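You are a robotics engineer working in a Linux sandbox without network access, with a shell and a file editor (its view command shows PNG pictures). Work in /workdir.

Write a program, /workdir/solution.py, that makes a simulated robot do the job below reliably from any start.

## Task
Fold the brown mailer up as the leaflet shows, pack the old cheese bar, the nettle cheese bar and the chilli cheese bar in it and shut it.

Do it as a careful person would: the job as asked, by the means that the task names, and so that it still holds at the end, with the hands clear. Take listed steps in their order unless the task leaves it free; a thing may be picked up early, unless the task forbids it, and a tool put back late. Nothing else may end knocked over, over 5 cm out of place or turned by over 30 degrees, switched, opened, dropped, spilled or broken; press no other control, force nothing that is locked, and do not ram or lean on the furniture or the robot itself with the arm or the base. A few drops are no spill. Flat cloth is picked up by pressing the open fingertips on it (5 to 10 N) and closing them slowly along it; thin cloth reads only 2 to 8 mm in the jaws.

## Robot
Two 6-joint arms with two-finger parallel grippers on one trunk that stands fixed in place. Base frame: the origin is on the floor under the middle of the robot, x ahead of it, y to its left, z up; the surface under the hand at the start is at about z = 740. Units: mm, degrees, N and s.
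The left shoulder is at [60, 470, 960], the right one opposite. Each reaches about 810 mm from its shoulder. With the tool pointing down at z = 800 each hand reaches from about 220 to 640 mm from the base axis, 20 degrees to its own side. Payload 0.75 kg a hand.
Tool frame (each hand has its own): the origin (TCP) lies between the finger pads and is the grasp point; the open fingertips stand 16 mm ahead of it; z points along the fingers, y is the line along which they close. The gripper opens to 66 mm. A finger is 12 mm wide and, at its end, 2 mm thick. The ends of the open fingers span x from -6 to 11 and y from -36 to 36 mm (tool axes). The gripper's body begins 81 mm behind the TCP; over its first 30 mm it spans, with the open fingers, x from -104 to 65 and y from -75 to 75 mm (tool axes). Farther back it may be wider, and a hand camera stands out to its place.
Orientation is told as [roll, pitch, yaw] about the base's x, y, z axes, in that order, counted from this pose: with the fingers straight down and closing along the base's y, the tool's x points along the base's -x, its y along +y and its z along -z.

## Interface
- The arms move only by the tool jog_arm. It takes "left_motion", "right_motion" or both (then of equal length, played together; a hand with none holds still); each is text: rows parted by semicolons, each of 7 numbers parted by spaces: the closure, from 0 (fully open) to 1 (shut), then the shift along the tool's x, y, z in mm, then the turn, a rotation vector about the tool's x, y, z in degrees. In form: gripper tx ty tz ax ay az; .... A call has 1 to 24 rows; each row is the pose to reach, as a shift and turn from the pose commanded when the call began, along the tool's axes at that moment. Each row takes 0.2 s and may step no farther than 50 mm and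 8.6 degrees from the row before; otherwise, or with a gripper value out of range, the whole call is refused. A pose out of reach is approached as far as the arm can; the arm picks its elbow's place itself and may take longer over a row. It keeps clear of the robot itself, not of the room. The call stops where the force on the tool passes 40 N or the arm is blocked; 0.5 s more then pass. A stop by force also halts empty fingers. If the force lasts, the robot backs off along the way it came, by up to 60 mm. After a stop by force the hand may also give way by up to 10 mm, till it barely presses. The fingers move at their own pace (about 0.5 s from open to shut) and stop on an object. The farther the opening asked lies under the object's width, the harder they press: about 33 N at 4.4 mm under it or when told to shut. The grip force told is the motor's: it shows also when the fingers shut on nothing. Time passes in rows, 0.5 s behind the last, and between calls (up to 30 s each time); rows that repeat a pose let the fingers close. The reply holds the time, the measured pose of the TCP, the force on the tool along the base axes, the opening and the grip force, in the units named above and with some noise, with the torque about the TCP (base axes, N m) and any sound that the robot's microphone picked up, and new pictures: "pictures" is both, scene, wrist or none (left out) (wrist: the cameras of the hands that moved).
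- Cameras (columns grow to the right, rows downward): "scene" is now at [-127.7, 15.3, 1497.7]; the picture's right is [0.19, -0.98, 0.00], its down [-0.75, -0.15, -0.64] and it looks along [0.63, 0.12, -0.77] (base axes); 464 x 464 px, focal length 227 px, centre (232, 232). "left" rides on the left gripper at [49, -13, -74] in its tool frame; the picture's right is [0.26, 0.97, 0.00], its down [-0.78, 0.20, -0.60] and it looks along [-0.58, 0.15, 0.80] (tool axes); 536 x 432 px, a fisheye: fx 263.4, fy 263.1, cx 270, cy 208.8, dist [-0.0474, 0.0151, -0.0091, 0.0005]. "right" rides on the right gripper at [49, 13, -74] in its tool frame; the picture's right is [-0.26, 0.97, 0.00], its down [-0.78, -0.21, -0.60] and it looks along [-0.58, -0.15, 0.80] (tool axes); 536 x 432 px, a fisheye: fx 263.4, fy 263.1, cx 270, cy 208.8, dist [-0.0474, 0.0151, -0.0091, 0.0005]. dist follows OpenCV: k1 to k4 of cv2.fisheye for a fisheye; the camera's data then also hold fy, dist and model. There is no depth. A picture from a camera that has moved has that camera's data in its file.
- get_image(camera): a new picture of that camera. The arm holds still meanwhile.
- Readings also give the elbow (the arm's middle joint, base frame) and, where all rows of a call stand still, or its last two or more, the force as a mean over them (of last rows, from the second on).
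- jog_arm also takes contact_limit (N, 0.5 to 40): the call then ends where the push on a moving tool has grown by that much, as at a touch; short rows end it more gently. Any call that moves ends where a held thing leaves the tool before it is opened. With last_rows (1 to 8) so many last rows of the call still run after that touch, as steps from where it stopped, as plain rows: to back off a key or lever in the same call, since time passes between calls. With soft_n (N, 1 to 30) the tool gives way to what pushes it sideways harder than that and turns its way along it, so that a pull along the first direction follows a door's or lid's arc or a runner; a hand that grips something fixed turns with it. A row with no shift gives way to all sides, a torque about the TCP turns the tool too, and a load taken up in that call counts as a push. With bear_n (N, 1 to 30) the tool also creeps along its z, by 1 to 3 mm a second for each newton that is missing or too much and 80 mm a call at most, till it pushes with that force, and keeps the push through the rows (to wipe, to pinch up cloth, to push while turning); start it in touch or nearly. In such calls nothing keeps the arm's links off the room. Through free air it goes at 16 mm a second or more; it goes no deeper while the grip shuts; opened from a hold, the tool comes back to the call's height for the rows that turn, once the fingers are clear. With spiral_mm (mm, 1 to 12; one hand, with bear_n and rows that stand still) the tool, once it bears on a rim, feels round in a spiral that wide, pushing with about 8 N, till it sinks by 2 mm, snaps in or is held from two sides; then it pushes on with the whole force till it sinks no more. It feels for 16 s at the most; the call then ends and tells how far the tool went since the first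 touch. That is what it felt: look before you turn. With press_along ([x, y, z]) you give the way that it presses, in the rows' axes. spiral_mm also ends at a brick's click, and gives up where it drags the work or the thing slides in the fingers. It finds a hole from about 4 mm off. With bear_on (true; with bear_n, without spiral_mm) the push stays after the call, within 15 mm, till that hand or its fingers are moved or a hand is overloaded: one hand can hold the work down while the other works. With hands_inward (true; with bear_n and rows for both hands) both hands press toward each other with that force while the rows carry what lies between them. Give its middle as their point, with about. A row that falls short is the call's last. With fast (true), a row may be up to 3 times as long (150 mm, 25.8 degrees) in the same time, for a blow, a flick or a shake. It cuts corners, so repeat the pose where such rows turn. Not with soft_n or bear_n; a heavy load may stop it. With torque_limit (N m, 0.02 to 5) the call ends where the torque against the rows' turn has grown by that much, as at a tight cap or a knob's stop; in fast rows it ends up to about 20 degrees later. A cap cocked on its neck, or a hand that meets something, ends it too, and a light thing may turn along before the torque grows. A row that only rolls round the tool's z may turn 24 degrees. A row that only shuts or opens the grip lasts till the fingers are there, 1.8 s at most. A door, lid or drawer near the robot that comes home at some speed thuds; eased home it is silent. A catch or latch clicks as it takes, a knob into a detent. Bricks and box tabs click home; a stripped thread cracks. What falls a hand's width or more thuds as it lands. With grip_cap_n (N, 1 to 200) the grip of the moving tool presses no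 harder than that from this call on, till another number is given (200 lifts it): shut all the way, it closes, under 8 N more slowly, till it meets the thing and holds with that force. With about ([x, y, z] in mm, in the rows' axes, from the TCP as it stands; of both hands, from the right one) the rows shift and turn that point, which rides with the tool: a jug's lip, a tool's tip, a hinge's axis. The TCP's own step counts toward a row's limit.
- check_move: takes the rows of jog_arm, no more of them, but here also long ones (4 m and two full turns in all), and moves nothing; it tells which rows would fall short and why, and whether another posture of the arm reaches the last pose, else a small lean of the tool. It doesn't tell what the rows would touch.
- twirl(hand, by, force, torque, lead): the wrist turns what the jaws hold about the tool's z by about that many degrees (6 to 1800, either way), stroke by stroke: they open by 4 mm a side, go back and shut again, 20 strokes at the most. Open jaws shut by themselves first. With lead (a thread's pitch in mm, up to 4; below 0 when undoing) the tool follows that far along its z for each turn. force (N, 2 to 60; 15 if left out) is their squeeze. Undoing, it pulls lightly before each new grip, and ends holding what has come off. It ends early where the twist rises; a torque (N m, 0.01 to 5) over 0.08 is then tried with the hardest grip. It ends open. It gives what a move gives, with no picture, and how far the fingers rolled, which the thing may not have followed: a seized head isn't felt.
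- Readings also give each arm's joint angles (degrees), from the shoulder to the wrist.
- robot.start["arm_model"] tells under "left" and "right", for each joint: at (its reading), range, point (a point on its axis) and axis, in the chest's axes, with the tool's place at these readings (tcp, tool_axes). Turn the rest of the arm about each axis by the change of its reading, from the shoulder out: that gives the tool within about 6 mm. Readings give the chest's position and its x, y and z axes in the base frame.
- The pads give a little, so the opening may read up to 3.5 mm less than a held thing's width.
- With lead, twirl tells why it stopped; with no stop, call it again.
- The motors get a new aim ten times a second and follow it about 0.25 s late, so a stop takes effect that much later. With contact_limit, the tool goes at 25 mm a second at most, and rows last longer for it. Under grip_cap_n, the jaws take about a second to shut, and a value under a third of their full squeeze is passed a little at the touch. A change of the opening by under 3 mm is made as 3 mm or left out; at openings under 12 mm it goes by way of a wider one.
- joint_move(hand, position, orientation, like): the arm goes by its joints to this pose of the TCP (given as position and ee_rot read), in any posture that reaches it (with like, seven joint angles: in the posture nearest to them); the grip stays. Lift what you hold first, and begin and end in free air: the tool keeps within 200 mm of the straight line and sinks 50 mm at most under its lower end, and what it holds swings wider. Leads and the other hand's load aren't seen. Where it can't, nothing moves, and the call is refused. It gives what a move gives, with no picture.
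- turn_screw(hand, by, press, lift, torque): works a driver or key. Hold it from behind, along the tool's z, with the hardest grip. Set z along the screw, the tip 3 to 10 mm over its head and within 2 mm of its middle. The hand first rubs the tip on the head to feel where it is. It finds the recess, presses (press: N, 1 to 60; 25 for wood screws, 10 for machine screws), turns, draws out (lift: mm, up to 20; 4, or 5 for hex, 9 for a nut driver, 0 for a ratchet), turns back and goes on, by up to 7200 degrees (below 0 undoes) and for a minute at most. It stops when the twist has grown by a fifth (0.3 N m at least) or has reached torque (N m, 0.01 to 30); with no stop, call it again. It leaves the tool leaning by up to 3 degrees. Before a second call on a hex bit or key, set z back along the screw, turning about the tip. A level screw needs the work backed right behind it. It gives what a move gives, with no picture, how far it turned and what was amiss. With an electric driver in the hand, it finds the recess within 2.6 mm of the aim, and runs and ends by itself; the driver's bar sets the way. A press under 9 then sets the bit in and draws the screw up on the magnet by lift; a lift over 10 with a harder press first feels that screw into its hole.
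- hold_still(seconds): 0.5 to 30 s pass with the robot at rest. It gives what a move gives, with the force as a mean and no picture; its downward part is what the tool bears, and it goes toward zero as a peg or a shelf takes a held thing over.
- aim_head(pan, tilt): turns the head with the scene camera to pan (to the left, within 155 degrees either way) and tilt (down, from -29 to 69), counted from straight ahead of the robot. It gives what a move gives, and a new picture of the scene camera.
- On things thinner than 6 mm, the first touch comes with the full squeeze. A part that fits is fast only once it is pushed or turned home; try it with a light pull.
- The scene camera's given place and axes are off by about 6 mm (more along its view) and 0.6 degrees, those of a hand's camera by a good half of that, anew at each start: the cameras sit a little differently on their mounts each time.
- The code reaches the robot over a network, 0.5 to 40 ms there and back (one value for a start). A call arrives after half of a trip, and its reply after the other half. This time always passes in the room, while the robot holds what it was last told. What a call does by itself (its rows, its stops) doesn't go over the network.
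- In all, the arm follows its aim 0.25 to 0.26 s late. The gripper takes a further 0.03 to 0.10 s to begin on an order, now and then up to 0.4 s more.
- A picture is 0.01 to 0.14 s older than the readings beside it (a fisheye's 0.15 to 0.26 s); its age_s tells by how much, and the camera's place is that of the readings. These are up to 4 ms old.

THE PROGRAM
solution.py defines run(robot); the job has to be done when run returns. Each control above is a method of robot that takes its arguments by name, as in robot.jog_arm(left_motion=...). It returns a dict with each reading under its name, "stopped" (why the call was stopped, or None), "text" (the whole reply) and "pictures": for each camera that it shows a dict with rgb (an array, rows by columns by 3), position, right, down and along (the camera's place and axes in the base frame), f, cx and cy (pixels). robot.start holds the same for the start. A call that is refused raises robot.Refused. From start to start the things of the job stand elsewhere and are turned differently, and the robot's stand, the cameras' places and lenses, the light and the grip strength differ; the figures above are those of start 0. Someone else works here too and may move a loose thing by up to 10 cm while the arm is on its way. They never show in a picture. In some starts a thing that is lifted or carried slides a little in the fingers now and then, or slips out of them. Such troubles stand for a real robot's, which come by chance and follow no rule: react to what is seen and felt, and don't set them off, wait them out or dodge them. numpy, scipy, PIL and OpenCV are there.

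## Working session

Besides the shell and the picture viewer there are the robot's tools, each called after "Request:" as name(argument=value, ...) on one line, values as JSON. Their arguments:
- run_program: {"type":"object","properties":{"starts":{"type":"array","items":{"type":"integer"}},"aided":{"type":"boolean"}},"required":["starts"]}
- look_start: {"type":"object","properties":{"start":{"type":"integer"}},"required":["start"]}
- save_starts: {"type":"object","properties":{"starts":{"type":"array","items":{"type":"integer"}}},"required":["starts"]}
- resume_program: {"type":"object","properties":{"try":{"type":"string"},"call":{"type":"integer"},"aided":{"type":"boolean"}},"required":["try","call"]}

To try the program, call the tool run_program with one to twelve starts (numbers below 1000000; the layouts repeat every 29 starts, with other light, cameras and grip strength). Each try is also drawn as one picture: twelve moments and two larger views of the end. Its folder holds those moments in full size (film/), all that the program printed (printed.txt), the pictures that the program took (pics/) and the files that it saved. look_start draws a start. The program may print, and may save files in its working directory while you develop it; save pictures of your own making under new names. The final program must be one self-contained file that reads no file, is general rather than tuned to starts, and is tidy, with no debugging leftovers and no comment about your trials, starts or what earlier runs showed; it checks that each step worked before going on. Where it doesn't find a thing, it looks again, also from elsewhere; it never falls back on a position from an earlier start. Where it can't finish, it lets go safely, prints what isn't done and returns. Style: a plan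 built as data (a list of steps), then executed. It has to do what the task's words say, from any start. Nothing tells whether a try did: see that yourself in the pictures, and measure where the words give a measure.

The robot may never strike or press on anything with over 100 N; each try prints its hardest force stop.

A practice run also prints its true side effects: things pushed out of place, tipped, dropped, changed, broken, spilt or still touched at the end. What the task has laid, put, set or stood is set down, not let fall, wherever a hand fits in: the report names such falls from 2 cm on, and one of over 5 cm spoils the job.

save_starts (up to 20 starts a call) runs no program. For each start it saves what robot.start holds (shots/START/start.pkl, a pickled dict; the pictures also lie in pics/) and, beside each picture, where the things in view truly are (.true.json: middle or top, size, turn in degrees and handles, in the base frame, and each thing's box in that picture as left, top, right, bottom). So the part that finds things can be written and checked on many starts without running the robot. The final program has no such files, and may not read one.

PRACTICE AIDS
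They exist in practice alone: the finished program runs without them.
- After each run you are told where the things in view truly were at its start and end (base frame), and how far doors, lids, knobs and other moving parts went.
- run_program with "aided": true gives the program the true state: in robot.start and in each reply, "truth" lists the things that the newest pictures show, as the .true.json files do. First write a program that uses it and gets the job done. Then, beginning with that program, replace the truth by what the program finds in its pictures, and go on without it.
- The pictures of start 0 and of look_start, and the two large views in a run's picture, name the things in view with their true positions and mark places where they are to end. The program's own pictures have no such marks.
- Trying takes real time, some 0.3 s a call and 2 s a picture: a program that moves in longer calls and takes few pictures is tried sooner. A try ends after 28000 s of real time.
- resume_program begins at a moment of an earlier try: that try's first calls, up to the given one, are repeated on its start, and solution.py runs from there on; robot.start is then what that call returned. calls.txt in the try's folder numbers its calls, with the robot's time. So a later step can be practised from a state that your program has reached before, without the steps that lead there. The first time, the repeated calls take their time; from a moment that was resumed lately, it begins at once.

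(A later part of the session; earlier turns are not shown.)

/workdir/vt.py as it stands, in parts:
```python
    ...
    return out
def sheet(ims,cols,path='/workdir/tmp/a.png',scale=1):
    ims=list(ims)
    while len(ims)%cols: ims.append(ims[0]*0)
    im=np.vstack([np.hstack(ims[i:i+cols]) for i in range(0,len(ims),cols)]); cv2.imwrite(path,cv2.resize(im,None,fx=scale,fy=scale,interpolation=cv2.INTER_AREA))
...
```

Request:
run_program(starts=[1005,1001,1010], aided=true)

```text
start 1005: the program ran to its end; ended at 318 s after 275 calls; force stops 0; side effects: none; picture: runs/109_start1005/film.png
truly, at the start (base frame, mm): brown mailer middle [370.0, 39.0, 741.0], turned -95.0 degrees; old cheese bar middle [411.0, 369.0, 749.0], turned -141.0 degrees; brown mailer inside top [374.0, 39.0, 743.0], turned -95.0 degrees; nettle cheese bar middle [654.0, 180.0, 749.0], turned -92.0 degrees; chilli cheese bar middle [436.0, -393.0, 749.0], turned 121.0 degrees; brown mailer left wall top middle [384.0, 204.0, 741.0], turned to 0.0 degrees (shut 90.0, open 0.0); brown mailer left outer wall middle [382.0, 172.0, 741.0], turned to -0.0 degrees (shut 90.0, open 0.0); brown mailer left inner wall middle [387.0, 236.0, 741.0], turned to 0.0 degrees (shut 90.0, open 0.0); brown mailer left back ear middle [468.0, 157.0, 741.0], turned to 0.0 degrees (shut 90.0, open 0.0); brown mailer left front ear middle [294.0, 172.0, 741.0], turned to -0.0 degrees (shut 90.0, open 0.0); brown mailer left lid wing middle [556.0, 137.0, 741.0], turned to 0.0 degrees (shut 90.0, open 0.0); brown mailer back wall middle [458.0, 31.0, 741.0], turned to -0.0 degrees (shut 90.0, open 0.0); brown mailer front wall middle [282.0, 47.0, 741.0], turned to 0.0 degrees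 (shut 90.0, open 0.0); brown mailer lid middle [545.0, 24.0, 741.0], turned to -0.0 degrees (shut 90.0, open 0.0); brown mailer right front ear middle [272.0, -79.0, 741.0], turned to -0.0 degrees (shut 90.0, open 0.0); brown mailer right outer wall middle [359.0, -93.0, 741.0], turned to -0.0 degrees (shut 90.0, open 0.0)
truly, at the end (base frame, mm): brown mailer middle [370.0, 39.0, 741.0], turned -95.0 degrees; old cheese bar middle [435.0, 483.0, 749.0], turned 152.0 degrees; brown mailer inside top [374.0, 39.0, 743.0], turned -95.0 degrees; nettle cheese bar middle [720.0, 222.0, 749.0], turned -89.0 degrees; chilli cheese bar middle [445.0, -493.0, 749.0], turned -33.0 degrees; brown mailer left inner wall middle [387.0, 236.0, 741.0], turned to 0.0 degrees (shut 90.0, open 0.0); brown mailer left wall top middle [384.0, 204.0, 741.0], turned to 0.0 degrees (shut 90.0, open 0.0); brown mailer left front ear middle [294.0, 172.0, 741.0], turned to -0.0 degrees (shut 90.0, open 0.0); brown mailer right inner wall middle [353.0, -158.0, 741.0], turned to 0.0 degrees (shut 90.0, open 0.0); brown mailer left outer wall middle [382.0, 172.0, 741.0], turned to -0.0 degrees (shut 90.0, open 0.0); brown mailer right wall top middle [356.0, -126.0, 741.0], turned to 0.0 degrees (shut 90.0, open 0.0); brown mailer left back ear middle [468.0, 157.0, 741.0], turned to 0.0 degrees (shut 90.0, open 0.0); brown mailer right outer wall middle [359.0, -93.0, 741.0], turned to -0.0 degrees (shut 90.0, open 0.0)
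truly, parts that move: brown mailer left wall top turns from 90 (shut) to 0 (open) degrees: 0 at the start, 0 to 0 on the way, 0 at the end; brown mailer left outer wall turns from 90 (shut) to 0 (open) degrees: -0 at the start, -0 to -0 on the way, -0 at the end; brown mailer left inner wall turns from 90 (shut) to 0 (open) degrees: 0 at the start, 0 to 0 on the way, 0 at the end; brown mailer left back ear turns from 90 (shut) to 0 (open) degrees: 0 at the start, 0 to 0 on the way, 0 at the end; brown mailer left front ear turns from 90 (shut) to 0 (open) degrees: -0 at the start, -0 to -0 on the way, -0 at the end; brown mailer left lid wing turns from 90 (shut) to 0 (open) degrees: 0 at the start, 0 to 0 on the way, 0 at the end; brown mailer back wall turns from 90 (shut) to 0 (open) degrees: -0 at the start, -0 to -0 on the way, -0 at the end; brown mailer front wall turns from 90 (shut) to 0 (open) degrees: 0 at the start, 0 to 0 on the way, 0 at the end
not done: lay the blank out; raise the back wall; raise the front wall; fold the left ears in; fold the right ears in; stand the walls upright; roll t

start 1001: the program ran to its end; ended at 1329 s after 858 calls; force stops 0; side effects: none; picture: runs/109_start1001/film.png
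truly, at the start (base frame, mm): brown mailer middle [295.0, -10.0, 741.0], turned -116.0 degrees; old cheese bar middle [346.0, 326.0, 749.0], turned -134.0 degrees; brown mailer inside top [299.0, -12.0, 743.0], turned -116.0 degrees; nettle cheese bar middle [491.0, 204.0, 749.0], turned -67.0 degrees; chilli cheese bar middle [444.0, -336.0, 749.0], turned -125.0 degrees; brown mailer left inner wall middle [381.0, 168.0, 741.0], turned to 0.0 degrees (shut 90.0, open 0.0); brown mailer left wall top middle [367.0, 139.0, 741.0], turned to 0.0 degrees (shut 90.0, open 0.0); brown mailer left outer wall middle [353.0, 109.0, 741.0], turned to -0.0 degrees (shut 90.0, open 0.0); brown mailer left front ear middle [272.0, 141.0, 741.0], turned to -0.0 degrees (shut 90.0, open 0.0); brown mailer left back ear middle [429.0, 65.0, 741.0], turned to 0.0 degrees (shut 90.0, open 0.0); brown mailer right outer wall middle [238.0, -130.0, 741.0], turned to -0.0 degrees (shut 90.0, open 0.0); brown mailer back wall middle [375.0, -49.0, 741.0], turned to -0.0 degrees (shut 90.0, open 0.0); brown mailer right back ear middle [319.0, -162.0, 741.0], turned to 0.0 degrees (shut 90.0, open 0.0); brown mailer right wall top middle [223.0, -160.0, 741.0], turned to 0.0 degrees (shut 90.0, open 0.0); brown mailer left lid wing middle [504.0, 15.0, 741.0], turned to 0.0 degrees (shut 90.0, open 0.0); brown mailer front wall middle [216.0, 28.0, 741.0], turned to 0.0 degrees (shut 90.0, open 0.0)
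truly, at the end (base frame, mm): brown mailer right wall top middle [397.0, -108.0, 801.0], turned to 89.7 degrees (shut 90.0, open 0.0); brown mailer left wall top middle [383.0, 92.0, 801.0], turned to 88.7 degrees (shut 90.0, open 0.0); brown mailer right outer wall middle [398.0, -111.0, 771.0], turned to 89.5 degrees (shut 90.0, open 0.0); brown mailer right inner wall middle [397.0, -104.0, 772.0], turned to 89.6 degrees (shut 90.0, open 0.0); brown mailer left outer wall middle [383.0, 96.0, 771.0], turned to 89.5 degrees (shut 90.0, open 0.0); brown mailer left lid wing middle [384.0, 83.0, 776.0], turned to 92.9 degrees (shut 90.0, open 0.0)
truly, parts that move: brown mailer left inner wall turns from 90 (shut) to 0 (open) degrees: 0 at the start, -0.2 to 106.2 on the way, 90.6 at the end; brown mailer left wall top turns from 90 (shut) to 0 (open) degrees: 0 at the start, -0.1 to 98.7 on the way, 88.7 at the end; brown mailer left outer wall turns from 90 (shut) to 0 (open) degrees: -0 at the start, -0.1 to 90.3 on the way, 89.5 at the end; brown mailer left front ear turns from 90 (shut) to 0 (open) degrees: -0 at the start, -19.6 to 146.1 on the way, 89.5 at the end; brown mailer left back ear turns from 90 (shut) to 0 (open) degrees: 0 at the start, -4.5 to 145.5 on the way, 89.5 at the end; brown mailer right outer wall turns from 90 (shut) to 0 (open) degrees: -0 at the start, -0.1 to 90.4 on the way, 89.5 at the end; brown mailer back wall turns from 90 (shut) to 0 (open) degrees: -0 at the start, -0 to 143.2 on the way, 91.3 at the end; brown mailer right back ear turns from 90 (shut) to 0 (open) degrees: 0 at the start, -18.2 to 147.2 on the way, 89.5 at the end
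done

start 1010: the program ran to its end; ended at 1267 s after 827 calls; force stops 0; side effects: none; picture: runs/109_start1010/film.png
truly, at the start (base frame, mm): brown mailer middle [348.0, -67.0, 741.0], turned -84.0 degrees; old cheese bar middle [296.0, 201.0, 749.0], turned 179.0 degrees; brown mailer inside top [352.0, -67.0, 743.0], turned -84.0 degrees; nettle cheese bar middle [315.0, 361.0, 749.0], turned -142.0 degrees; chilli cheese bar middle [440.0, -398.0, 749.0], turned -36.0 degrees; brown mailer right outer wall middle [363.0, -199.0, 741.0], turned to -0.0 degrees (shut 90.0, open 0.0); brown mailer right wall top middle [367.0, -232.0, 741.0], turned to 0.0 degrees (shut 90.0, open 0.0); brown mailer right back ear middle [449.0, -183.0, 741.0], turned to 0.0 degrees (shut 90.0, open 0.0); brown mailer right inner wall middle [371.0, -264.0, 741.0], turned to 0.0 degrees (shut 90.0, open 0.0); brown mailer right front ear middle [276.0, -202.0, 741.0], turned to -0.0 degrees (shut 90.0, open 0.0); brown mailer left inner wall middle [326.0, 130.0, 741.0], turned to 0.0 degrees (shut 90.0, open 0.0); brown mailer left wall top middle [330.0, 98.0, 741.0], turned to 0.0 degrees (shut 90.0, open 0.0); brown mailer left outer wall middle [334.0, 65.0, 741.0], turned to -0.0 degrees (shut 90.0, open 0.0); brown mailer back wall middle [437.0, -57.0, 741.0], turned to -0.0 degrees (shut 90.0, open 0.0); brown mailer front wall middle [261.0, -77.0, 741.0], turned to 0.0 degrees (shut 90.0, open 0.0); brown mailer left back ear middle [421.0, 68.0, 741.0], turned to 0.0 degrees (shut 90.0, open 0.0)
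truly, at the end (base frame, mm): brown mailer right wall top middle [406.0, -110.0, 801.0], turned to 89.4 degrees (shut 90.0, open 0.0); brown mailer left wall top middle [385.0, 89.0, 800.0], turned to 90.5 degrees (shut 90.0, open 0.0); brown mailer right outer wall middle [406.0, -114.0, 771.0], turned to 89.5 degrees (shut 90.0, open 0.0); brown mailer right inner wall middle [406.0, -107.0, 772.0], turned to 89.9 degrees (shut 90.0, open 0.0); brown mailer left outer wall middle [384.0, 92.0, 771.0], turned to 89.5 degrees (shut 90.0, open 0.0); brown mailer left lid wing middle [386.0, 80.0, 776.0], turned to 93.1 degrees (shut 90.0, open 0.0)
truly, parts that move: brown mailer right outer wall turns from 90 (shut) to 0 (open) degrees: -0 at the start, -0.1 to 90.4 on the way, 89.5 at the end; brown mailer right wall top turns from 90 (shut) to 0 (open) degrees: 0 at the start, -0.2 to 97.5 on the way, 89.4 at the end; brown mailer right back ear turns from 90 (shut) to 0 (open) degrees: 0 at the start, -18.6 to 146.4 on the way, 89.5 at the end; brown mailer right inner wall turns from 90 (shut) to 0 (open) degrees: 0 at the start, 0 to 109.6 on the way, 89.9 at the end; brown mailer right front ear turns from 90 (shut) to 0 (open) degrees: -0 at the start, -10.9 to 148.2 on the way, 89.5 at the end; brown mailer left inner wall turns from 90 (shut) to 0 (open) degrees: 0 at the start, 0 to 106.9 on the way, 88.8 at the end; brown mailer left wall top turns from 90 (shut) to 0 (open) degrees: 0 at the start, 0 to 98.6 on the way, 90.5 at the end; brown mailer left outer wall turns from 90 (shut) to 0 (open) degrees: -0 at the start, -0.1 to 90.3 on the way, 89.5 at the end
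done
```

```bash
cd /workdir; cut -c1-150 runs/109_start1005/log.txt | head -70; cat > m2.py <<'E'
import sys,cv2,numpy as np,glob
d=sys.argv[1]; ims=[]
for n in sys.argv[3:]:
    f=glob.glob(f'runs/{d}/pics/{int(n):03d}_*.png')[0]; im=cv2.imread(f)
    if 'scene' not in f: im=im[::-1,::-1].copy()
    c=np.zeros((464,536,3),np.uint8); c[:im.shape[0],:im.shape[1]]=im; cv2.putText(c,f.split('/')[-1],(5,455),0,.6,(0,255,255),2); ims.append(c)
k=int(sys.argv[2])
while len(ims)%k: ims.append(ims[0]*0)
im=np.vstack([np.hstack(ims[i:i+k]) for i in range(0,len(ims),k)]); s=min(1,1600/im.shape[1]); cv2.imwrite('tmp/a.png',cv2.resize(im,None,fx=s,fy=s,interpolation=cv2.INTER_AREA))
E
ls runs/108_start1005/pics/*.png | sed 's/.*\///;s/.png//' | awk -F_ '$1>400 && $1<560' | tr '\n' ' '
```

```text
== 0 find the things and learn where the hands are lead 1
    old 0.68 [404.5 362.1  39. ]
    nettle 0.59 [644. 171.  90.]
    chilli 0.68 [ 426.7 -409.5  122. ]
found [361.4  30.5  -5.2] leaflet [ 733.  -243.2  740. ] [ 792.  170. 1020.]
calibrated 1.0 [8, 8]
head 0.9911111111111112 [ 4.6  4.  -1.3] [ 0.2 -0.1 -0.1]
== 83 lay the blank out lead 1
    old 0.68 [411.9 368.9  39. ]
    nettle 0.60 [648. 175.  90.]
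    chilli 0.68 [ 429.3 -402.2  120. ]
100 LOOK 369,36,-6 d0.0,0.0,0.0 m0.96/1284 
    old left 0 4 0.84 [414.  365.5  38. ] [ 3.7 -0.5 -1. ]
112 grip 0,0,6 e1,1,-1 F1,0,5 op46 M370,39 y-5 z741 t0
120 down 0,-0,5 e-0,-0,-1 F2,-0,3 op46
   moved old [440.  480.  -28.7]
134 LOOK 369,36,-6 d0.0,0.0,-0.0 m0.95/1308 
    nettle left 180 40 0.78 [654.9 176.   88. ] [ 1.7 -1.1  0. ]
149 grip 6,0,6 e1,3,2 F-2,-3,2 op0
lay the blank out: the fingers missed the nettle bar
168 LOOK 369,36,-6 d-0.1,0.0,0.0 m0.96/1300 
== 168 lay the blank out lead 1
    old 0.74 [437.9 485.  150. ]
    nettle 0.57 [714. 217.  90.]
    chilli 0.68 [ 429.3 -402.2  120. ]
186 LOOK 369,36,-6 d-0.2,0.1,0.0 m0.96/1292 
    chilli right 0 4 0.88 [ 428.6 -396.9  120. ] [-6.7 -0.9 -1. ]
202 grip 0,-0,6 e1,-2,0 F-0,0,5 op46
212 down 0,-0,5 e-0,1,1 F0,0,3 op46
   moved chilli [ 440.  -500.   -33.9]
226 LOOK 369,36,-6 d-0.2,-0.0,0.0 m0.96/1295 
lay the blank out: there is no way to take the nettle bar
244 LOOK 369,36,-6 d-0.2,0.0,0.1 m0.97/1282 
== 244 lay the blank out lead 1
    old 0.74 [437.9 485.1 152. ]
    nettle 0.56 [714. 217.  90.]
    chilli 0.72 [ 439.1 -503.   146. ]
261 LOOK 369,36,-6 d-0.3,-0.1,0.0 m0.96/1288 
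lay the blank out: there is no way to take the nettle bar
279 LOOK 369,36,-6 d-0.3,0.1,0.0 m0.95/1284 
== 279 lay the blank out lead 1
    old 0.74 [437.9 485.  150. ]
    nettle 0.57 [714. 217.  90.]
    chilli 0.72 [ 440.8 -504.1  146. ]
297 LOOK 369,36,-6 d-0.1,0.0,0.0 m0.96/1287 
lay the blank out: there is no way to take the nettle bar
314 LOOK 369,36,-6 d-0.1,-0.1,0.0 m0.96/1289 
not done: lay the blank out; raise the back wall; raise the front wall; fold the left ears in; fold the right ears in; stand the walls upright; roll t
413_left 414_right 418_left 419_right 442_left 443_right 448_left 449_right 472_left 473_right 477_left 478_right 507_left 508_right 512_left 513_right 526_left 527_right 531_left 532_right 546_left 547_right 551_left 552_right 
```

```bash
cd /workdir && md5sum solution.py tmp/final_108.py && ls && ls src && wc -l src/*.py | grep -v x_res && ls runs | tail -20
```

```text
f232154137ad2f70ed0b1cecfa570a2f  solution.py
f8b4674ab7175fc5006048179a47b63e  tmp/final_108.py
arm0.py
b.sh
build.sh
caldata.py
clr.py
dry.py
dry2.py
dry3.py
dry4.py
e1.py
e2.py
final.py
kin.py
m2.py
mont.py
pics
res.py
runs
shots
showlog.py
solution.py
src
start0
sub.py
t1.py
t_box.py
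t_cal.py
t_cal2.py
t_cal3.py
t_exp.py
t_exp2.py
t_fing.py
t_k.py
t_k2.py
t_k3.py
t_lay.py
t_outline.py
t_ov.py
t_ov2.py
t_tips.py
t_track.py
tmp
vfit.py
vis.py
vt.py
a_geom.py
b_motion.py
c_model.py
d_vision.py
d_world.py
dev.py
e_fold.py
f_pack.py
g_close.py
h_plan.py
x1.py
x2.py
x3.py
x4.py
x_res.py
   139 src/a_geom.py
   375 src/b_motion.py
   119 src/c_model.py
   366 src/d_vision.py
   207 src/d_world.py
   102 src/dev.py
   330 src/e_fold.py
   226 src/f_pack.py
   161 src/g_close.py
   180 src/h_plan.py
     5 src/x1.py
     6 src/x2.py
    13 src/x3.py
    21 src/x4.py
  2266 total
106_start236
106_start64
107_start236
107_start64
107_start9
108_start1000
108_start1001
108_start1002
108_start1003
108_start1004
108_start1005
108_start1006
108_start1007
108_start1008
108_start1009
108_start1010
108_start1011
109_start1001
109_start1005
109_start1010
```

```bash
cd /workdir && cp tmp/final_108.py solution.py && cat src/e_fold.py
```

```text
# ---------------------------------------------------------------- folding

BENCH = vec(383, 10, 0)     # where the box is made up
TOUCH_HEIGHT = CARD - 0.7   # of a fingertip that presses on the flat card


def ready(rig, hand, turn, then=(), x=-30):
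    """Turn a hand the way it is needed, out on its own side where there is room for that."""
    rig.jump(hand, Way(at=(x, 270 if hand is rig.near else -270, 120), turn=turn, finger=0), then)


def hold_floor(rig, near=(), x=-8, y=-42, turn=leaning(-110, 19, 180), gap=0, force=24):
    """Press the floor panel on the table with the far hand, while the near one goes through some way points."""
    spot = vec(x, y, CARD)
    ready(rig, rig.far, rot(0, 0, -25) @ turn)
    rig.move(near, [Way(at=spot + (-12, -30, 90), turn=turn, gap=gap, speed=150), Way(at=spot + (0, 0, 9), speed=120), Way(at=spot, speed=25)])
    rig.press(rig.far, force)
    say(rig, 'hold', rig.far)
    if rig.tip(rig.far)[2] > CARD + 9:
        raise Trouble('the holding fingers did not get down on the floor panel')


def let_floor_go():
    """The way points on which the holding hand leaves the floor panel."""
    return [Way(push=(0, 0, 0)), Way(by=(0, -4, 15)), Way(by=(-12, -26, 75), speed=150),
            Way(at=(-30, -270, 120), turn=leaning(-110, 16, 155), speed=150)]


def pinch_up(rig, flap, crease, toward, yaw, length, angle, grip=13, back=0, least=8):
    """Bend a flat flap up a little: one finger presses by its crease, the other takes its edge along."""
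    def raised():
        return on(flap, rig.angles, *vec(*crease) + length * vec(cos(toward), sin(toward)), 0)[2] > least

    spot = vec(*crease, CARD) - 3.5 * vec(cos(toward), sin(toward), 0)
    finger = -1 if cos(yaw + 90 - toward) > 0 else 1
    level, tipped = (leaning(toward, lean) @ DOWN @ leaning(180, back, yaw) for lean in (2, -angle))
    for _ in range(3):
        if raised():
            return
        ready(rig, rig.near, level, [Way(at=spot, turn=tipped, finger=finger)])
        rig.move([Way(at=spot + (0, 0, 75), finger=finger, gap=OPEN, speed=150), Way(at=spot + (0, 0, 25), turn=level, speed=120),
                  Way(at=spot + (0, 0, 6)), Way(at=spot, speed=20)])
        rig.press(rig.near, 11 + grip)
        rig.move([Way(gap=length + 1, grip=length - 9), Way()], grip_cap_n=grip)
        say(rig, 'pinch')
        rig.move([Way(turn=tipped, time=angle / 9)])
        if rig.opening(rig.near) > length - 7:
            rig.expect({flap: angle / 2})
            rig.wait(4)
        say(rig, 'lifted')
        rig.move([Way(), Way(push=(0, 0, -6), time=0.4)], grip_cap_n=2)
        rig.move([Way(gap=OPEN, time=0.4), Way(push=(0, 0, 0), time=0.4), Way(by=(0, 0, 25))], grip_cap_n=200)
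        rig.move([Way(by=(0, 40, 70), speed=150)])
        look(rig)
    if not raised():
        raise Trouble('a flap would not come up')


def ear_grip(wall, ear, slant):
    """Tool axes with the pads flat on the left back ear and the fingers slanting toward its lower edge."""
    turn = folded({'back': wall, ('back ear', 1): ear})['back ear', 1][0]
    return turn @ aimed(vec(-sin(slant), -cos(slant), 0), vec(-cos(slant), sin(slant), 0))


def on_ear(wall, ear, z=CARD / 2):
    """The spot at which the left back ear is gripped."""
    return on(('back ear', 1), {'back': wall, ('back ear', 1): ear}, 87, 126, z)


def slide_route(start, goal):
    """The places that the blank passes through; it is drawn away from the leaflet before it is turned."""
    corner = vec(min(start[0], goal[0]), *start[1:])
    steps = 2 + int(abs(goal[2] - start[2]) / 12)
    return [start] + [corner] * bool(start[0] - corner[0] > 15) + list(np.linspace(corner, goal, steps)[1:])


def slide(rig, goal, x, y, yaw, gauge=False):
    """Drag the mailer over the table with a fingertip on a flat flap of each side; the touch can gauge the fingertips' true height."""
    route, ways = slide_route(rig.scene.place, goal), {}
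    rig.use((0, 0, 0), 1)
    for side, hand in rig.hands.items():
        spots = [placed(vec(x, side * y, CARD), place) - rig.origin for place in route]
        ways[side] = [Way(at=spots[0] + (0, 0, 8), gap=0, time=0.8), Way(at=spots[0], time=0.4), Way(push=(0, 0, -13), time=0.4)]
        for here, there, shift in zip(route, route[1:], np.diff(spots, axis=0)):
            ways[side] += [Way(push=8 * shift / max(np.linalg.norm(shift), 10) + (0, 0, -13), time=0.4),
                           Way(by=shift, speed=500, time=0.6 + np.abs((there - here) * (1, 1, 2)).max() / 40)]
        ways[side] += [Way(time=0.4), Way(push=(0, 0, 0), time=0.6), Way(by=(0, side * 30, 70), gap=OPEN, time=0.6)]
        rig.jump(hand, Way(at=spots[0] + (0, side * 20, 70), turn=leaning(side * 115, 25, side * yaw), finger=0), ways[side])
    rig.move(ways[1][:3] + [Way()], ways[-1][:3] + [Way()])
    if gauge:
        for hand in rig.hands.values():
            hand.drop = np.clip(hand.drop + rig.tip(hand)[2] - TOUCH_HEIGHT, -2, 6)
    print('   drop', [round(hand.drop, 1) for hand in rig.hands.values()])
    rig.move(ways[1][3:], ways[-1][3:])
    rig.scene.place = goal
    say(rig, 'slid')


def raise_back(rig):
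    """Grip the back ear and swing the back wall up with it; once the lid is off the table, move the blank farther out."""
    def roll(wall, ear, press, **more):
        return Way(at=on_ear(wall, ear), turn=ear_grip(wall, ear, slant), finger=0, push=(0, 0, -press), **more)

    if rig.angles['back'] < 25 and not within_reach(rig):
        lay_out(rig)
        laid_out(rig)
    slant, goal, holding = 40, BENCH * (1, rig.side, 1), leaning(-90, 30, 90)
    x = np.clip(279 - rig.scene.place[0], -20, -4)      # keeps the holding hand off the robot's base
    clamp = [Way(gap=CARD, grip=0, time=1.2), Way()]
    over = [roll(100, -5, 0), roll(120, -7, 2), roll(135, -13, 5), roll(149, -22, 10)]
    if rig.angles['back'] < 25:
        pinch_up(rig, ('back ear', 1), (87, EAR_Y), 90, 0, 55, 34, grip=8)
        up = [roll(25, 36, 0), roll(50, 12, 2), roll(72, -12, 3), roll(76, -5, 2)]
        grip = [Way(at=(96, 168, 12)), Way(at=(96, 162, 3), speed=40), Way(at=(94, 114, 3), speed=50),
                Way(at=on_ear(0, 48, -0.5), turn=ear_grip(0, 48, slant))]
        start = Way(at=(96, 175, 60), turn=ear_grip(0, 40, 0), finger=1)
    else:
        up = [roll(76, -5, 2)]
        grip = [Way(gap=46, time=0.6), Way(), roll(rig.angles['back'], rig.angles['back ear', 1], 0)]
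        start = Way(at=grip[-1].at - 60 * grip[-1].turn[:, 2], turn=grip[-1].turn, finger=0)
    rig.jump(rig.near, start, grip + up + [roll(149, -22, 0, place=goal)])
    hold_floor(rig, grip[:2], x, 0, holding, 36, 18)
    rig.expect({'back': 84, ('back ear', 1): 5})
    rig.move(grip[2:] + clamp)
    say(rig, 'clamped')
    if not 0.5 < rig.opening(rig.near) < 8:
        raise Trouble('the fingers missed the ear')
    rig.move(up)
    say(rig, 'up')
    shift = rig.axes.T @ vec(*goal[:2] - rig.origin[:2], 0)
    rig.move([Way(time=0.6), roll(76, -5, 2, place=goal, time=2.4), Way(time=0.6)],
             [Way(push=9 * shift / max(np.linalg.norm(shift), 15) + (0, 0, -11), time=0.6),
              Way(at=(x, 0, CARD), turn=holding, place=goal, time=2.4), Way(push=(0, 0, -10), time=0.6)])
    rig.scene.place = goal
    rig.use(goal, rig.side)
    say(rig, 'moved')
    rig.move(far=let_floor_go())
    rig.move(over)
    rig.wait(9)
    say(rig, 'dwell')
    rig.move([roll(130, -10, 0), roll(110, 0, 0), roll(93, 5, 0)])
    rig.move([Way(gap=30, time=1.0), Way(by=-60 * ear_grip(90, 0, slant)[:, 2]), Way(by=(0, 40, 50))])
    say(rig, 'off')


def raise_front(rig):
    """Hook a finger under the front wall and sweep it up, well past upright since it springs back."""
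    def hook(wall, force=0, off=0):
        turn = rot(-min(25, wall / 3), 0, 0) @ leaning(180, 12, 87)
        edge = on('front', {'front': wall}, -119, 35, -off) + np.interp(wall, (45, 74), (16, 11)) * turn[:, 2]
        face = on('front', {'front': wall}, -WALL_X - 49, 35, -off)
        return Way(at=edge if wall < 75 else face, turn=turn, finger=1, gap=np.interp(wall, (75, 120), (OPEN, 45)),
                   push=force * vec(sin(wall), 0, cos(wall)) + (np.interp(wall, (12, 20, 45, 70), (0, 5, 5, 0)), 0, 0), speed=40)

    pinch_up(rig, 'front', (-WALL_X, 35), 180, 90, 60, 27, least=6)
    angle = rig.angles['front']
    start = hook(angle)
    under = start.at if angle > 25 else vec(start.at[0], 35, 2.5)
    sweep = [hook(wall, wall / 24) for wall in (20, 30, 45, 60, 74, 90, 105, 120, 135, 146) if wall > angle + 3]
    rig.jump(rig.near, Way(at=under + (-12, 0, 55), turn=start.turn, finger=1), sweep)
    hold_floor(rig, [Way(at=under + (-12, 0, 25)), Way(at=under + (-9, 0, 0), speed=40)], 28, -36, leaning(-149, 22, 180))
    rig.expect({'front': 85, ('front ear', 1): -11, ('front ear', -1): -11})
    rig.move([Way(at=under, speed=25)] + sweep)
    say(rig, 'over')
    rig.wait(9)
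    rig.move([hook(wall, (wall - 85) / 12) for wall in (130, 115, 100, 85)] + [hook(85, 0, 10)])
    rig.move([Way(by=(-10, 20, 60)), Way(by=(0, 120, 30), speed=150)], let_floor_go())
    say(rig, 'off')


# The wrist's azimuth, lean and yaw and the spot on the ear, each at the start and at the end of a sweep.
EAR_POKES = {'back': ((98, 114), (48, 51), (91, 120), (26, 26), (43, 43)),
             'front': ((86, 70), (33, 31), (76, 76), (28, 28), (39, 39))}


def fold_ear(rig, wall, over):
    """Push an ear round with the shut fingers."""
    def poke(angle, force=0, off=3):
        toward, lean, yaw, out, along = (np.interp(angle, (30, 150), pair) for pair in EAR_POKES[wall])
        angles = {**rig.angles, ear: angle}
        spot = on(ear, angles, (WALL_X + out) * (1 if wall == 'back' else -1), EAR_Y + along, -off)
        return Way(at=spot, turn=leaning(toward, lean, yaw), finger=0, gap=0, speed=60, push=force * folded(angles)[ear][0][:, 2])

    ear = wall + ' ear', 1
    start = poke(min(rig.angles[ear], 70), off=30)
    sweep = [poke(angle, angle / 70) for angle in np.linspace(0, over, 9) if angle > min(rig.angles[ear], 70) - 10]
    ready(rig, rig.near, start.turn, sweep, x=start.at[0])
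    rig.expect({ear: 86})
    rig.move([Way(at=start.at + (0, 40, 30), gap=0, speed=150), start] + sweep)
    say(rig, 'over')
    rig.wait(8)
    rig.move([poke(angle) for angle in (130, 110, 90, 72)] + [Way(by=(0, 80, 75), speed=120)])
    say(rig, 'off')


def fold_ears(rig):
    """Fold the near ears in; the flank of the holding finger keeps the front wall from tipping inward."""
    hold_floor(rig, x=-26)
    for wall, over in (('back', 146), ('front', 142)):
        if rig.angles[wall + ' ear', 1] < 72:
            fold_ear(rig, wall, over)
    rig.move(far=let_floor_go())


def stand_walls(rig):
    """Push the front and back walls upright from outside, since folding the ears leaves them leaning."""
    front = [Way(at=(-92, 135, 75), finger=0, gap=0, speed=150), Way(at=(-92, 78, 47), speed=120), Way(at=(-70, 78, 47), speed=50),
             Way(time=0.6), Way(at=(-82, 78, 47), speed=20), Way(at=(-90, 140, 85), speed=150)]
    back = [Way(at=(-20, 190, 100), speed=150), Way(at=(115, 170, 90), turn=leaning(85, 50, 90), speed=150),
            Way(at=(115, 114, 80), speed=120), Way(at=(57, 114, 84), speed=50), Way(time=0.6), Way(at=(85, 114, 82), speed=25),
            Way(at=(85, 190, 110), speed=150)]
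    ready(rig, rig.near, leaning(85, 46, 90), front + back)
    hold_floor(rig)
    rig.expect({'front': 85, 'back': 85})
    rig.move(front)
    say(rig, 'front')
    rig.move(back)
    say(rig, 'back')
    rig.move(far=let_floor_go())


SIDE_X = -25        # where along a side wall the fingers work
ASTRIDE = leaning(90, -3) @ rot(0, -17, 0)


def side_angles(outer, top, inner):
    return {('outer', 1): outer, ('top', 1): top, ('inner', 1): inner}


def straddle(lean, y, z, press, clear=-0.5, drag=-1.5):
    """The way point with one fingertip on the inner wall and the other one behind the outer wall."""
    skew, back = np.interp(lean, (0, 12, 22, 32, 50), (0, 15, 24, 24, 6)), np.interp(lean, (0, 12, 22, 32), (17, 21, 16, 0))
    turn = leaning(90, lean) @ rot(0, 0, -skew) @ rot(0, -back, 0)
    gap = (OUTER_Y + CARD / 2 + clear + 5 * abs(turn[1, 0]) - y) / turn[1, 1]
    return Way(at=(SIDE_X, y, z), turn=turn, finger=-1, gap=gap, push=(0, drag, -press), speed=40, time=0.6)


def curl_side(rig, then):
    """Hook the shut fingers under the flat side flap and sweep it up till its inner wall leans over the ears."""
    def hook(angles, lean, yaw, overlap, force, gap=0):
        slope = max(sum(angles), 100 - lean)
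        edge = on(('inner', 1), side_angles(*angles), np.interp(yaw, (0, 90), (SIDE_X, -12)), 227.6, 0)
        return Way(at=edge - overlap * vec(0, cos(slope), sin(slope)) + (2 + yaw / 30) * vec(0, cos(lean), -sin(lean)),
                   turn=leaning(90, lean, yaw), finger=-1, gap=gap, push=(0, -force, 0), speed=50)

    pinch_up(rig, ('inner', 1), (-8, INNER_Y), 90, 180, 58.5, 30, back=5)
    start = hook((0, 0, 13), 40, 90, 5, 0)
    curl = [Way(at=(*start.at[:2] - (0, 2), 5.3), speed=25),
            hook((5, 3, 20), 40, 90, 16, 3), hook((12, 11, 30), 40, 90, 19, 3), hook((28, 10, 27), 42, 90, 22, 2),
            hook((48, 9, 26), 46, 60, 26, 2), hook((68, 8, 24), 50, 20, 36, 2), hook((84, 7, 24), 52, 0, 48, 2, 30),
            straddle(52, 96, 73, 2, 4)]
    rig.jump(rig.near, Way(at=start.at + (0, 40, 70), turn=start.turn, finger=0), curl + then)
    hold_floor(rig, [Way(at=start.at + (0, 14, 20), gap=0), Way(at=(*start.at[:2] + (0, 10), 5.3), speed=40)])
    return curl


def lift_side(rig, then):
    """Stand up the outer wall of a side that has been rolled before and has sprung back."""
    def behind(outer, off):
        spot = on(('outer', 1), {('outer', 1): outer}, SIDE_X, OUTER_Y + np.interp(outer, (50, 86), (36, 48)), -off)
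        return Way(at=spot, turn=then[0].turn, finger=1, gap=OPEN, speed=40)

    outer = min(rig.angles['outer', 1], 86)
    lift = [behind(angle, 0) for angle in np.linspace(outer, 86, 4)]
    start = behind(outer, 12)
    rig.jump(rig.near, Way(at=start.at + (0, 50, 40), turn=start.turn, finger=1), lift + then)
    hold_floor(rig, [Way(gap=OPEN, time=0.6), start])
    return lift


def roll_side(rig):
    """Stand a side's outer wall up, and roll its inner wall over the ears and down."""
    bend = [straddle(52, 90, 69, 6, 4), straddle(52, 94, 66, 6, 4, 1),        # easing the outer wall back lets the ears follow it
            straddle(52, 91, 60, 8, 3, 0), straddle(52, 88, 52, 8, 2, 0)]
    down = [straddle(40, 78, 42, 4), straddle(25, 74, 30, 3), straddle(10, 72, 20, 2), straddle(-3, 73, 19, 1)]
    if not side_stands(rig):
        raising = (lift_side if rig.angles['outer', 1] > 35 else curl_side)(rig, bend + down)
        rig.expect(side_angles(90, 80, 100))
        rig.move(raising + bend)
        say(rig, 'bent', keep=True)
        rig.wait(3)
        rig.move(far=let_floor_go())
        rig.move(down)
    else:
        rig.jump(rig.near, Way(at=(SIDE_X - 17, 100, 90), turn=ASTRIDE, finger=0))
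        rig.move([Way(gap=30, time=0.6), Way(at=(SIDE_X, 100.3, 21))])
    rig.sounds.clear()
    sink_tabs(rig)
    look(rig)
    if side_stands(rig):
        press_ridge(rig)


def sink_tabs(rig):
    """With the fingers astride a rolled wall: squeeze its tabs over their slots and let them in."""
    rig.move([Way(at=(SIDE_X, 100.3, 21), turn=ASTRIDE, finger=0, gap=9, grip=0, push=(0, 0, 0), time=1.4), Way()], grip_cap_n=200)
    foot(rig, 'shut')
    if not 5 < rig.opening(rig.near) < 14:
        raise Trouble('the fingers do not hold a rolled wall')
    rig.move([Way(time=0.6), Way(at=(SIDE_X + 2, 100.3, 12), push=(0, 0, -3), time=1.2), Way(time=0.6)], grip_cap_n=3)
    foot(rig, 'light')
    rig.move([Way(gap=30, push=(0, 0, 0), time=0.6), Way(time=0.4), Way(by=(-17, 0, 85)), Way(by=(0, 100, 30), speed=150)], grip_cap_n=200)
    foot(rig, 'open')
    rig.expect(side_angles(90, 80, 100))


def press_ridge(rig):
    """Press a rolled wall down with the shut fingers till its tabs click home."""
    ridge = vec(-24, 97, 63)
    rig.jump(rig.near, Way(at=ridge + (0, 30, 55), turn=leaning(90, 4, 90), finger=0), [Way(at=ridge)])
    rig.move([Way(gap=0, time=0.8), Way(at=ridge + (0, 0, 12)), Way(at=ridge, speed=25)])
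    rig.press(rig.near, 25)
    say(rig, 'ridge', keep=True)
    rig.move([Way(time=0.4), Way(push=(0, 0, 0), time=0.5), Way(by=(0, 0, 25)), Way(by=(0, 120, 40), speed=150)])
    foot(rig, 'pressed')
    if any('click' in sound for sound in rig.sounds):
        rig.fix({('top', 1): 87, ('inner', 1): 92, ('front ear', 1): 90, ('back ear', 1): 90})


def side_stands(rig):
    return abs(rig.angles['outer', 1] - 90) < 9


def side_holds(rig):
    """Whether the tabs have clicked and the side wall stands by itself."""
    look(rig)
    holds = rig.flap(('inner', 1)) in rig.scene.fixed and side_stands(rig)
    if holds:
        rig.fix({('outer', 1): 89.5, 'front': 89, 'back': 89.5})
    return holds
```

```bash
cd /workdir && cat src/h_plan.py && cat m2.py && cat runs/108_start1005/printed.txt | tail -20
```

```text
# ---------------------------------------------------------------- getting ready

# Where the hands come low over the table and what the open lid hides, from the bench: middle, length and width of each area.
KEPT_CLEAR = ((-10, 0, 100, 590), (-12, 0, 44, 816), (50, 302, 80, 24), (50, -302, 80, 24), (145, 235, 20, 20), (190, 0, 260, 400))


def get_bearings(rig):
    """Find the bars and the blank, and learn the arms' errors from it."""
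    survey(rig)
    if missing_bars(rig.scene):
        raise Trouble('not all bars are in sight')
    for attempt in range(len(HEAD_AIMS)):
        view = head_view(rig, head_picture(rig, attempt))
        place = find_mailer(view, {})
        if Fit([view], place, {}, 15, {}, (0, 0)).refine((4, 2.5, 2)).match > 0.5:
            rig.scene.place = place
            print('found', rig.scene.place, 'leaflet', rig.scene.leaflet.min(0, initial=999), rig.scene.leaflet.max(0, initial=-999))
            return learn_arms(rig)
    raise Trouble('the blank cannot be made out')


def first_place(rig):
    """Where the flat blank has to lie for the near hand to reach its back ear."""
    return vec(np.clip(rig.scene.leaflet[:, 0].min(initial=700) - 310, 290, 300), 70 * rig.side, 8 * rig.side)


def within_reach(rig, margin=22):
    return np.abs((rig.scene.place - first_place(rig)) * (1, 1, 2.5)).max() < margin and rig.scene.place[0] > 282


def workspace(rig):
    """Points that the blank or the fingers will pass over while the box is made up."""
    first, bench = first_place(rig), BENCH * (1, rig.side, 1)
    route = slide_route(rig.scene.place, first)
    places = [place for here, there in zip(route, route[1:]) for place in np.linspace(here, there, 5)]
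    parts = [Scene(place).mailer_points() for place in places]
    parts += [Scene(place, {'back': 90}).mailer_points() for place in np.linspace(first, bench, 4)]
    for x, y, length, width in KEPT_CLEAR:
        parts.append(placed(lifted(spread(rectangle(length, width)) + (x, y * rig.side), 0), bench))
    return np.concatenate(parts)


def bars_in_the_way(rig):
    busy = cKDTree(workspace(rig)[:, :2])
    return [name for name, bar in rig.scene.bars.items() if busy.query(placed(BAR_POINTS, bar)[:, :2])[0].min() < 14]


def lay_out(rig):
    """Choose the hand that raises the back wall, clear the bars out of the way and slide the blank within its reach."""
    def effort(side):
        rig.use(rig.scene.place, side)
        return 150 * len(bars_in_the_way(rig)) + np.linalg.norm((first_place(rig) - rig.scene.place) * (1, 1, 2))

    survey(rig)
    look(rig)
    rig.lead = min((1, -1), key=effort)
    for _ in range(6):
        rig.use(rig.scene.place, rig.lead)
        names, busy = bars_in_the_way(rig), workspace(rig)
        if not names:
            return slide(rig, first_place(rig), 85, 120, 30, gauge=True)
        move_bar(rig, max(names, key=lambda name: plan_grasp(rig, name, ANY_TURNS) is not None), busy)
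        look(rig)
    raise Trouble('there is no room for the bars')


def laid_out(rig):
    rig.use(rig.scene.place, rig.lead)
    look(rig)
    return within_reach(rig, 15)


def return_to_bench(rig):
    """Move the open box back if it has been pushed off the bench: by a rolled side wall, or else by its flat side flaps."""
    scene, goal = rig.scene, BENCH * (1, 0, 0)
    if rig.angles['back'] < 55 or rig.angles['lid'] > 30 or (np.abs(scene.place - goal) < (25, 30, 14)).all():
        return
    rolled = [side for side in (1, -1) if ('outer', side) in scene.fixed]
    if rolled:
        carry_box(rig, goal, max(rolled, key=lambda side: side * scene.place[1]))
    elif all(scene.angles.get(('outer', side), 0) < 10 for side in (1, -1)):
        slide(rig, goal, 0, 135, 90)
    look(rig)


# ---------------------------------------------------------------- the plan

@dataclass
class Step:
    name: str
    action: object
    check: object       # looks whether the action has done what it should
    side: int = 0       # of the near hand; 0 leaves it to the layout
    tries: int = 3


def creases(limits):
    """A check that some creases are bent within their limits."""
    def check(rig):
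        look(rig)
        return all(low <= rig.angles[name] <= high for name, (low, high) in limits.items())
    return check


def build_plan():
    sides = {1: 'left', -1: 'right'}
    ears = {('front ear', 1): (72, 105), ('back ear', 1): (72, 105)}
    return [
        Step('find the things and learn where the hands are', get_bearings, lambda rig: rig.learnt),
        Step('lay the blank out', lay_out, laid_out, tries=4),
        Step('raise the back wall', raise_back, creases({'back': (79, 100)})),
        Step('raise the front wall', raise_front, creases({'front': (79, 100)})),
        *(Step(f'fold the {sides[side]} ears in', fold_ears, creases(ears), side) for side in (1, -1)),
        Step('stand the walls upright', stand_walls, creases({'front': (80, 95), 'back': (80, 95)}), -1),
        *(Step(f'roll the {sides[side]} side wall in', roll_side, side_holds, side, tries=5) for side in (-1, 1)),
        *(Step(f'pack the {name} cheese bar', partial(pack, name=name), partial(is_packed, name=name), tries=4) for name in BAR_COLOURS),
        *(Step(f"bend the lid's {sides[side]} wing and its tuck", bend_flaps, creases({('wing', 1): (79, 104), 'tuck': (45, 100)}), side)
          for side in (1, -1)),
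        Step('bend the tuck square', squeeze_tuck, creases({'tuck': (78, 105)}), 1),
        Step('tuck the lid in', tuck_in, creases({'lid': (62, 100), 'tuck': (68, 180)}), 1),
        Step('press the lid home', press_lid, creases({'lid': (SHUT, 100)}), 1, tries=8),
    ]


def back_off(rig):
    """Lay a held bar back, let go of everything else and take the hands away along their fingers, then up."""
    def put_back(hand):
        if hand.load and holds_bar(rig, hand):
            rig.move([Way(by=(0, 0, max(85 - rig.tip(hand)[2], 0)), speed=50)], carrying=True)
            lay_down(rig, hand.load, hand.load.place)

    def let_go(hand):
        hand.load = None
        rig.move([Way(gap=min(hand.aim.gap + 20, OPEN), push=(0, 0, 0), time=0.8)], grip_cap_n=200)

    def withdraw(hand):
        rig.move([Way(by=-45 * rig.axes.T @ hand.aim.tool[:, 2], speed=50)])

    def rise(hand):
        rig.move([Way(by=(0, 0, 45))])

    for side, stage in itertools.product((1, -1), (put_back, let_go, withdraw, rise)):
        rig.use((0, 0, 0), side)
        try:
            stage(rig.near)
        except (Trouble, rig.robot.Refused):
            rig.near.settle(rig.reply)


def attempt(rig, step, work):
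    """Run the action or the check of a step, and get clear if it runs into trouble."""
    rig.use((0, 0, 0) if rig.scene.place is None else rig.scene.place, step.side or rig.lead)
    try:
        return work(rig)
    except Exception as trouble:        # whatever has gone wrong, the hands have to end up safe
        print(f'{step.name}: {trouble}')
        blame(trouble)
        back_off(rig)


def carry_out(rig, step):
    """Try a step till its check is passed or its tries are used up."""
    for _ in range(step.tries):
        mark(rig, step)
        attempt(rig, step, return_to_bench)
        attempt(rig, step, step.action)
        if attempt(rig, step, step.check):
            return True
    return False


def run(robot):
    rig, plan = Rig(robot, Scene()), build_plan()
    while plan and carry_out(rig, plan[0]):
        plan.pop(0)
    for side in (1, -1):
        attempt(rig, Step('clear the hands', None, None), partial(park, side=side))
    print('not done: ' + '; '.join(step.name for step in plan) if plan else 'done')
import sys,cv2,numpy as np,glob
d=sys.argv[1]; ims=[]
for n in sys.argv[3:]:
    f=glob.glob(f'runs/{d}/pics/{int(n):03d}_*.png')[0]; im=cv2.imread(f)
    if 'scene' not in f: im=im[::-1,::-1].copy()
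    c=np.zeros((464,536,3),np.uint8); c[:im.shape[0],:im.shape[1]]=im; cv2.putText(c,f.split('/')[-1],(5,455),0,.6,(0,255,255),2); ims.append(c)
k=int(sys.argv[2])
while len(ims)%k: ims.append(ims[0]*0)
im=np.vstack([np.hstack(ims[i:i+k]) for i in range(0,len(ims),k)]); s=min(1,1600/im.shape[1]); cv2.imwrite('tmp/a.png',cv2.resize(im,None,fx=s,fy=s,interpolation=cv2.INTER_AREA))
roll the right side wall in: the mailer cannot be made out
roll the right side wall in: the mailer cannot be made out
roll the right side wall in: the mailer cannot be made out
roll the right side wall in: the right hand cannot reach
roll the right side wall in: the mailer cannot be made out
roll the right side wall in: the mailer cannot be made out
roll the right side wall in: the right hand cannot reach
roll the right side wall in: the mailer cannot be made out
not done: roll the right side wall in; roll the left side wall in; pack the old cheese bar; pack the nettle cheese bar; pack the chilli cheese bar; bend the lid's left wing and its tuck; bend the lid's right wing and its tuck; bend the tuck square; tuck the lid in; press the lid home
```

```bash
cd /workdir && python3 m2.py 108_start1005 4 413 414 418 419 442 443 448 449 472 473 477 478 507 508 512 513 && cp tmp/a.png tmp/a1.png && python3 m2.py 108_start1005 4 526 527 531 532 546 547 551 552 && sed -n '430,560p' runs/108_start1005/calls.txt | cut -c1-110 | head -140
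```

```text
430 641.3 s get_image
431 643.7 s joint_move
432 645.0 s joint_move
433 646.2 s joint_move
434 647.5 s joint_move
435 648.8 s joint_move
436 650.0 s joint_move
437 653.1 s jog_arm
438 654.5 s jog_arm
439 655.4 s jog_arm
440 660.7 s jog_arm
441 665.0 s jog_arm
442 668.5 s hold_still
443 671.7 s jog_arm
444 675.0 s jog_arm
445 677.1 s jog_arm
446 680.0 s jog_arm
447 683.6 s jog_arm
448 684.8 s joint_move
449 686.0 s joint_move
450 687.3 s joint_move
451 688.5 s joint_move
452 689.7 s joint_move
453 691.1 s joint_move
454 692.4 s joint_move
455 693.8 s joint_move
456 695.1 s jog_arm
457 696.2 s hold_still
458 696.2 s get_image
459 696.2 s get_image
460 697.5 s joint_move
461 698.8 s joint_move
462 699.9 s hold_still
463 700.0 s get_image
464 700.0 s get_image
465 702.5 s joint_move
466 703.7 s joint_move
467 706.6 s jog_arm
468 707.7 s jog_arm
469 708.6 s jog_arm
470 711.6 s jog_arm
471 712.9 s joint_move
472 714.3 s joint_move
473 715.7 s joint_move
474 717.4 s jog_arm
475 718.5 s hold_still
476 718.5 s get_image
477 718.5 s get_image
478 719.8 s joint_move
479 721.2 s joint_move
480 722.3 s hold_still
481 722.3 s get_image
482 722.3 s get_image
483 724.7 s joint_move
484 726.1 s joint_move
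485 728.8 s jog_arm
486 731.1 s jog_arm
487 734.1 s jog_arm
488 737.6 s jog_arm
489 738.9 s joint_move
490 740.2 s joint_move
491 741.6 s joint_move
492 742.9 s joint_move
493 744.7 s jog_arm
494 745.8 s hold_still
495 745.8 s get_image
496 745.8 s get_image
497 747.1 s joint_move
498 748.4 s joint_move
499 749.5 s hold_still
500 749.5 s get_image
501 749.5 s get_image
502 752.0 s joint_move
503 753.2 s joint_move
504 756.1 s jog_arm
505 757.2 s jog_arm
506 758.1 s jog_arm
507 761.1 s jog_arm
508 762.3 s joint_move
509 763.8 s joint_move
510 765.2 s joint_move
511 766.9 s jog_arm
512 768.0 s hold_still
513 768.0 s get_image
514 768.0 s get_image
515 769.3 s joint_move
516 770.7 s joint_move
517 771.8 s hold_still
518 771.8 s get_image
519 771.8 s get_image
520 774.2 s joint_move
521 775.5 s joint_move
522 777.9 s jog_arm
523 780.1 s jog_arm
524 783.1 s jog_arm
525 786.6 s jog_arm
526 787.9 s joint_move
527 789.2 s joint_move
528 790.6 s joint_move
529 791.9 s joint_move
530 793.6 s jog_arm
531 794.7 s hold_still
532 794.8 s get_image
533 794.8 s get_image
534 796.0 s joint_move
535 797.4 s joint_move
536 798.5 s hold_still
537 798.5 s get_image
538 798.5 s get_image
539 801.4 s joint_move
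540 802.8 s joint_move
541 803.8 s aim_head
542 805.4 s joint_move
543 806.7 s joint_move
544 808.1 s joint_move
545 809.5 s joint_move
546 810.6 s hold_still
547 810.6 s get_image
548 810.6 s get_image
549 811.9 s joint_move
550 813.3 s joint_move
551 814.4 s hold_still
552 814.4 s get_image
553 814.4 s get_image
554 817.2 s joint_move
555 818.7 s joint_move
556 819.9 s aim_head
557 821.5 s joint_move
558 822.8 s joint_move
559 824.2 s joint_move
560 825.6 s joint_move
```

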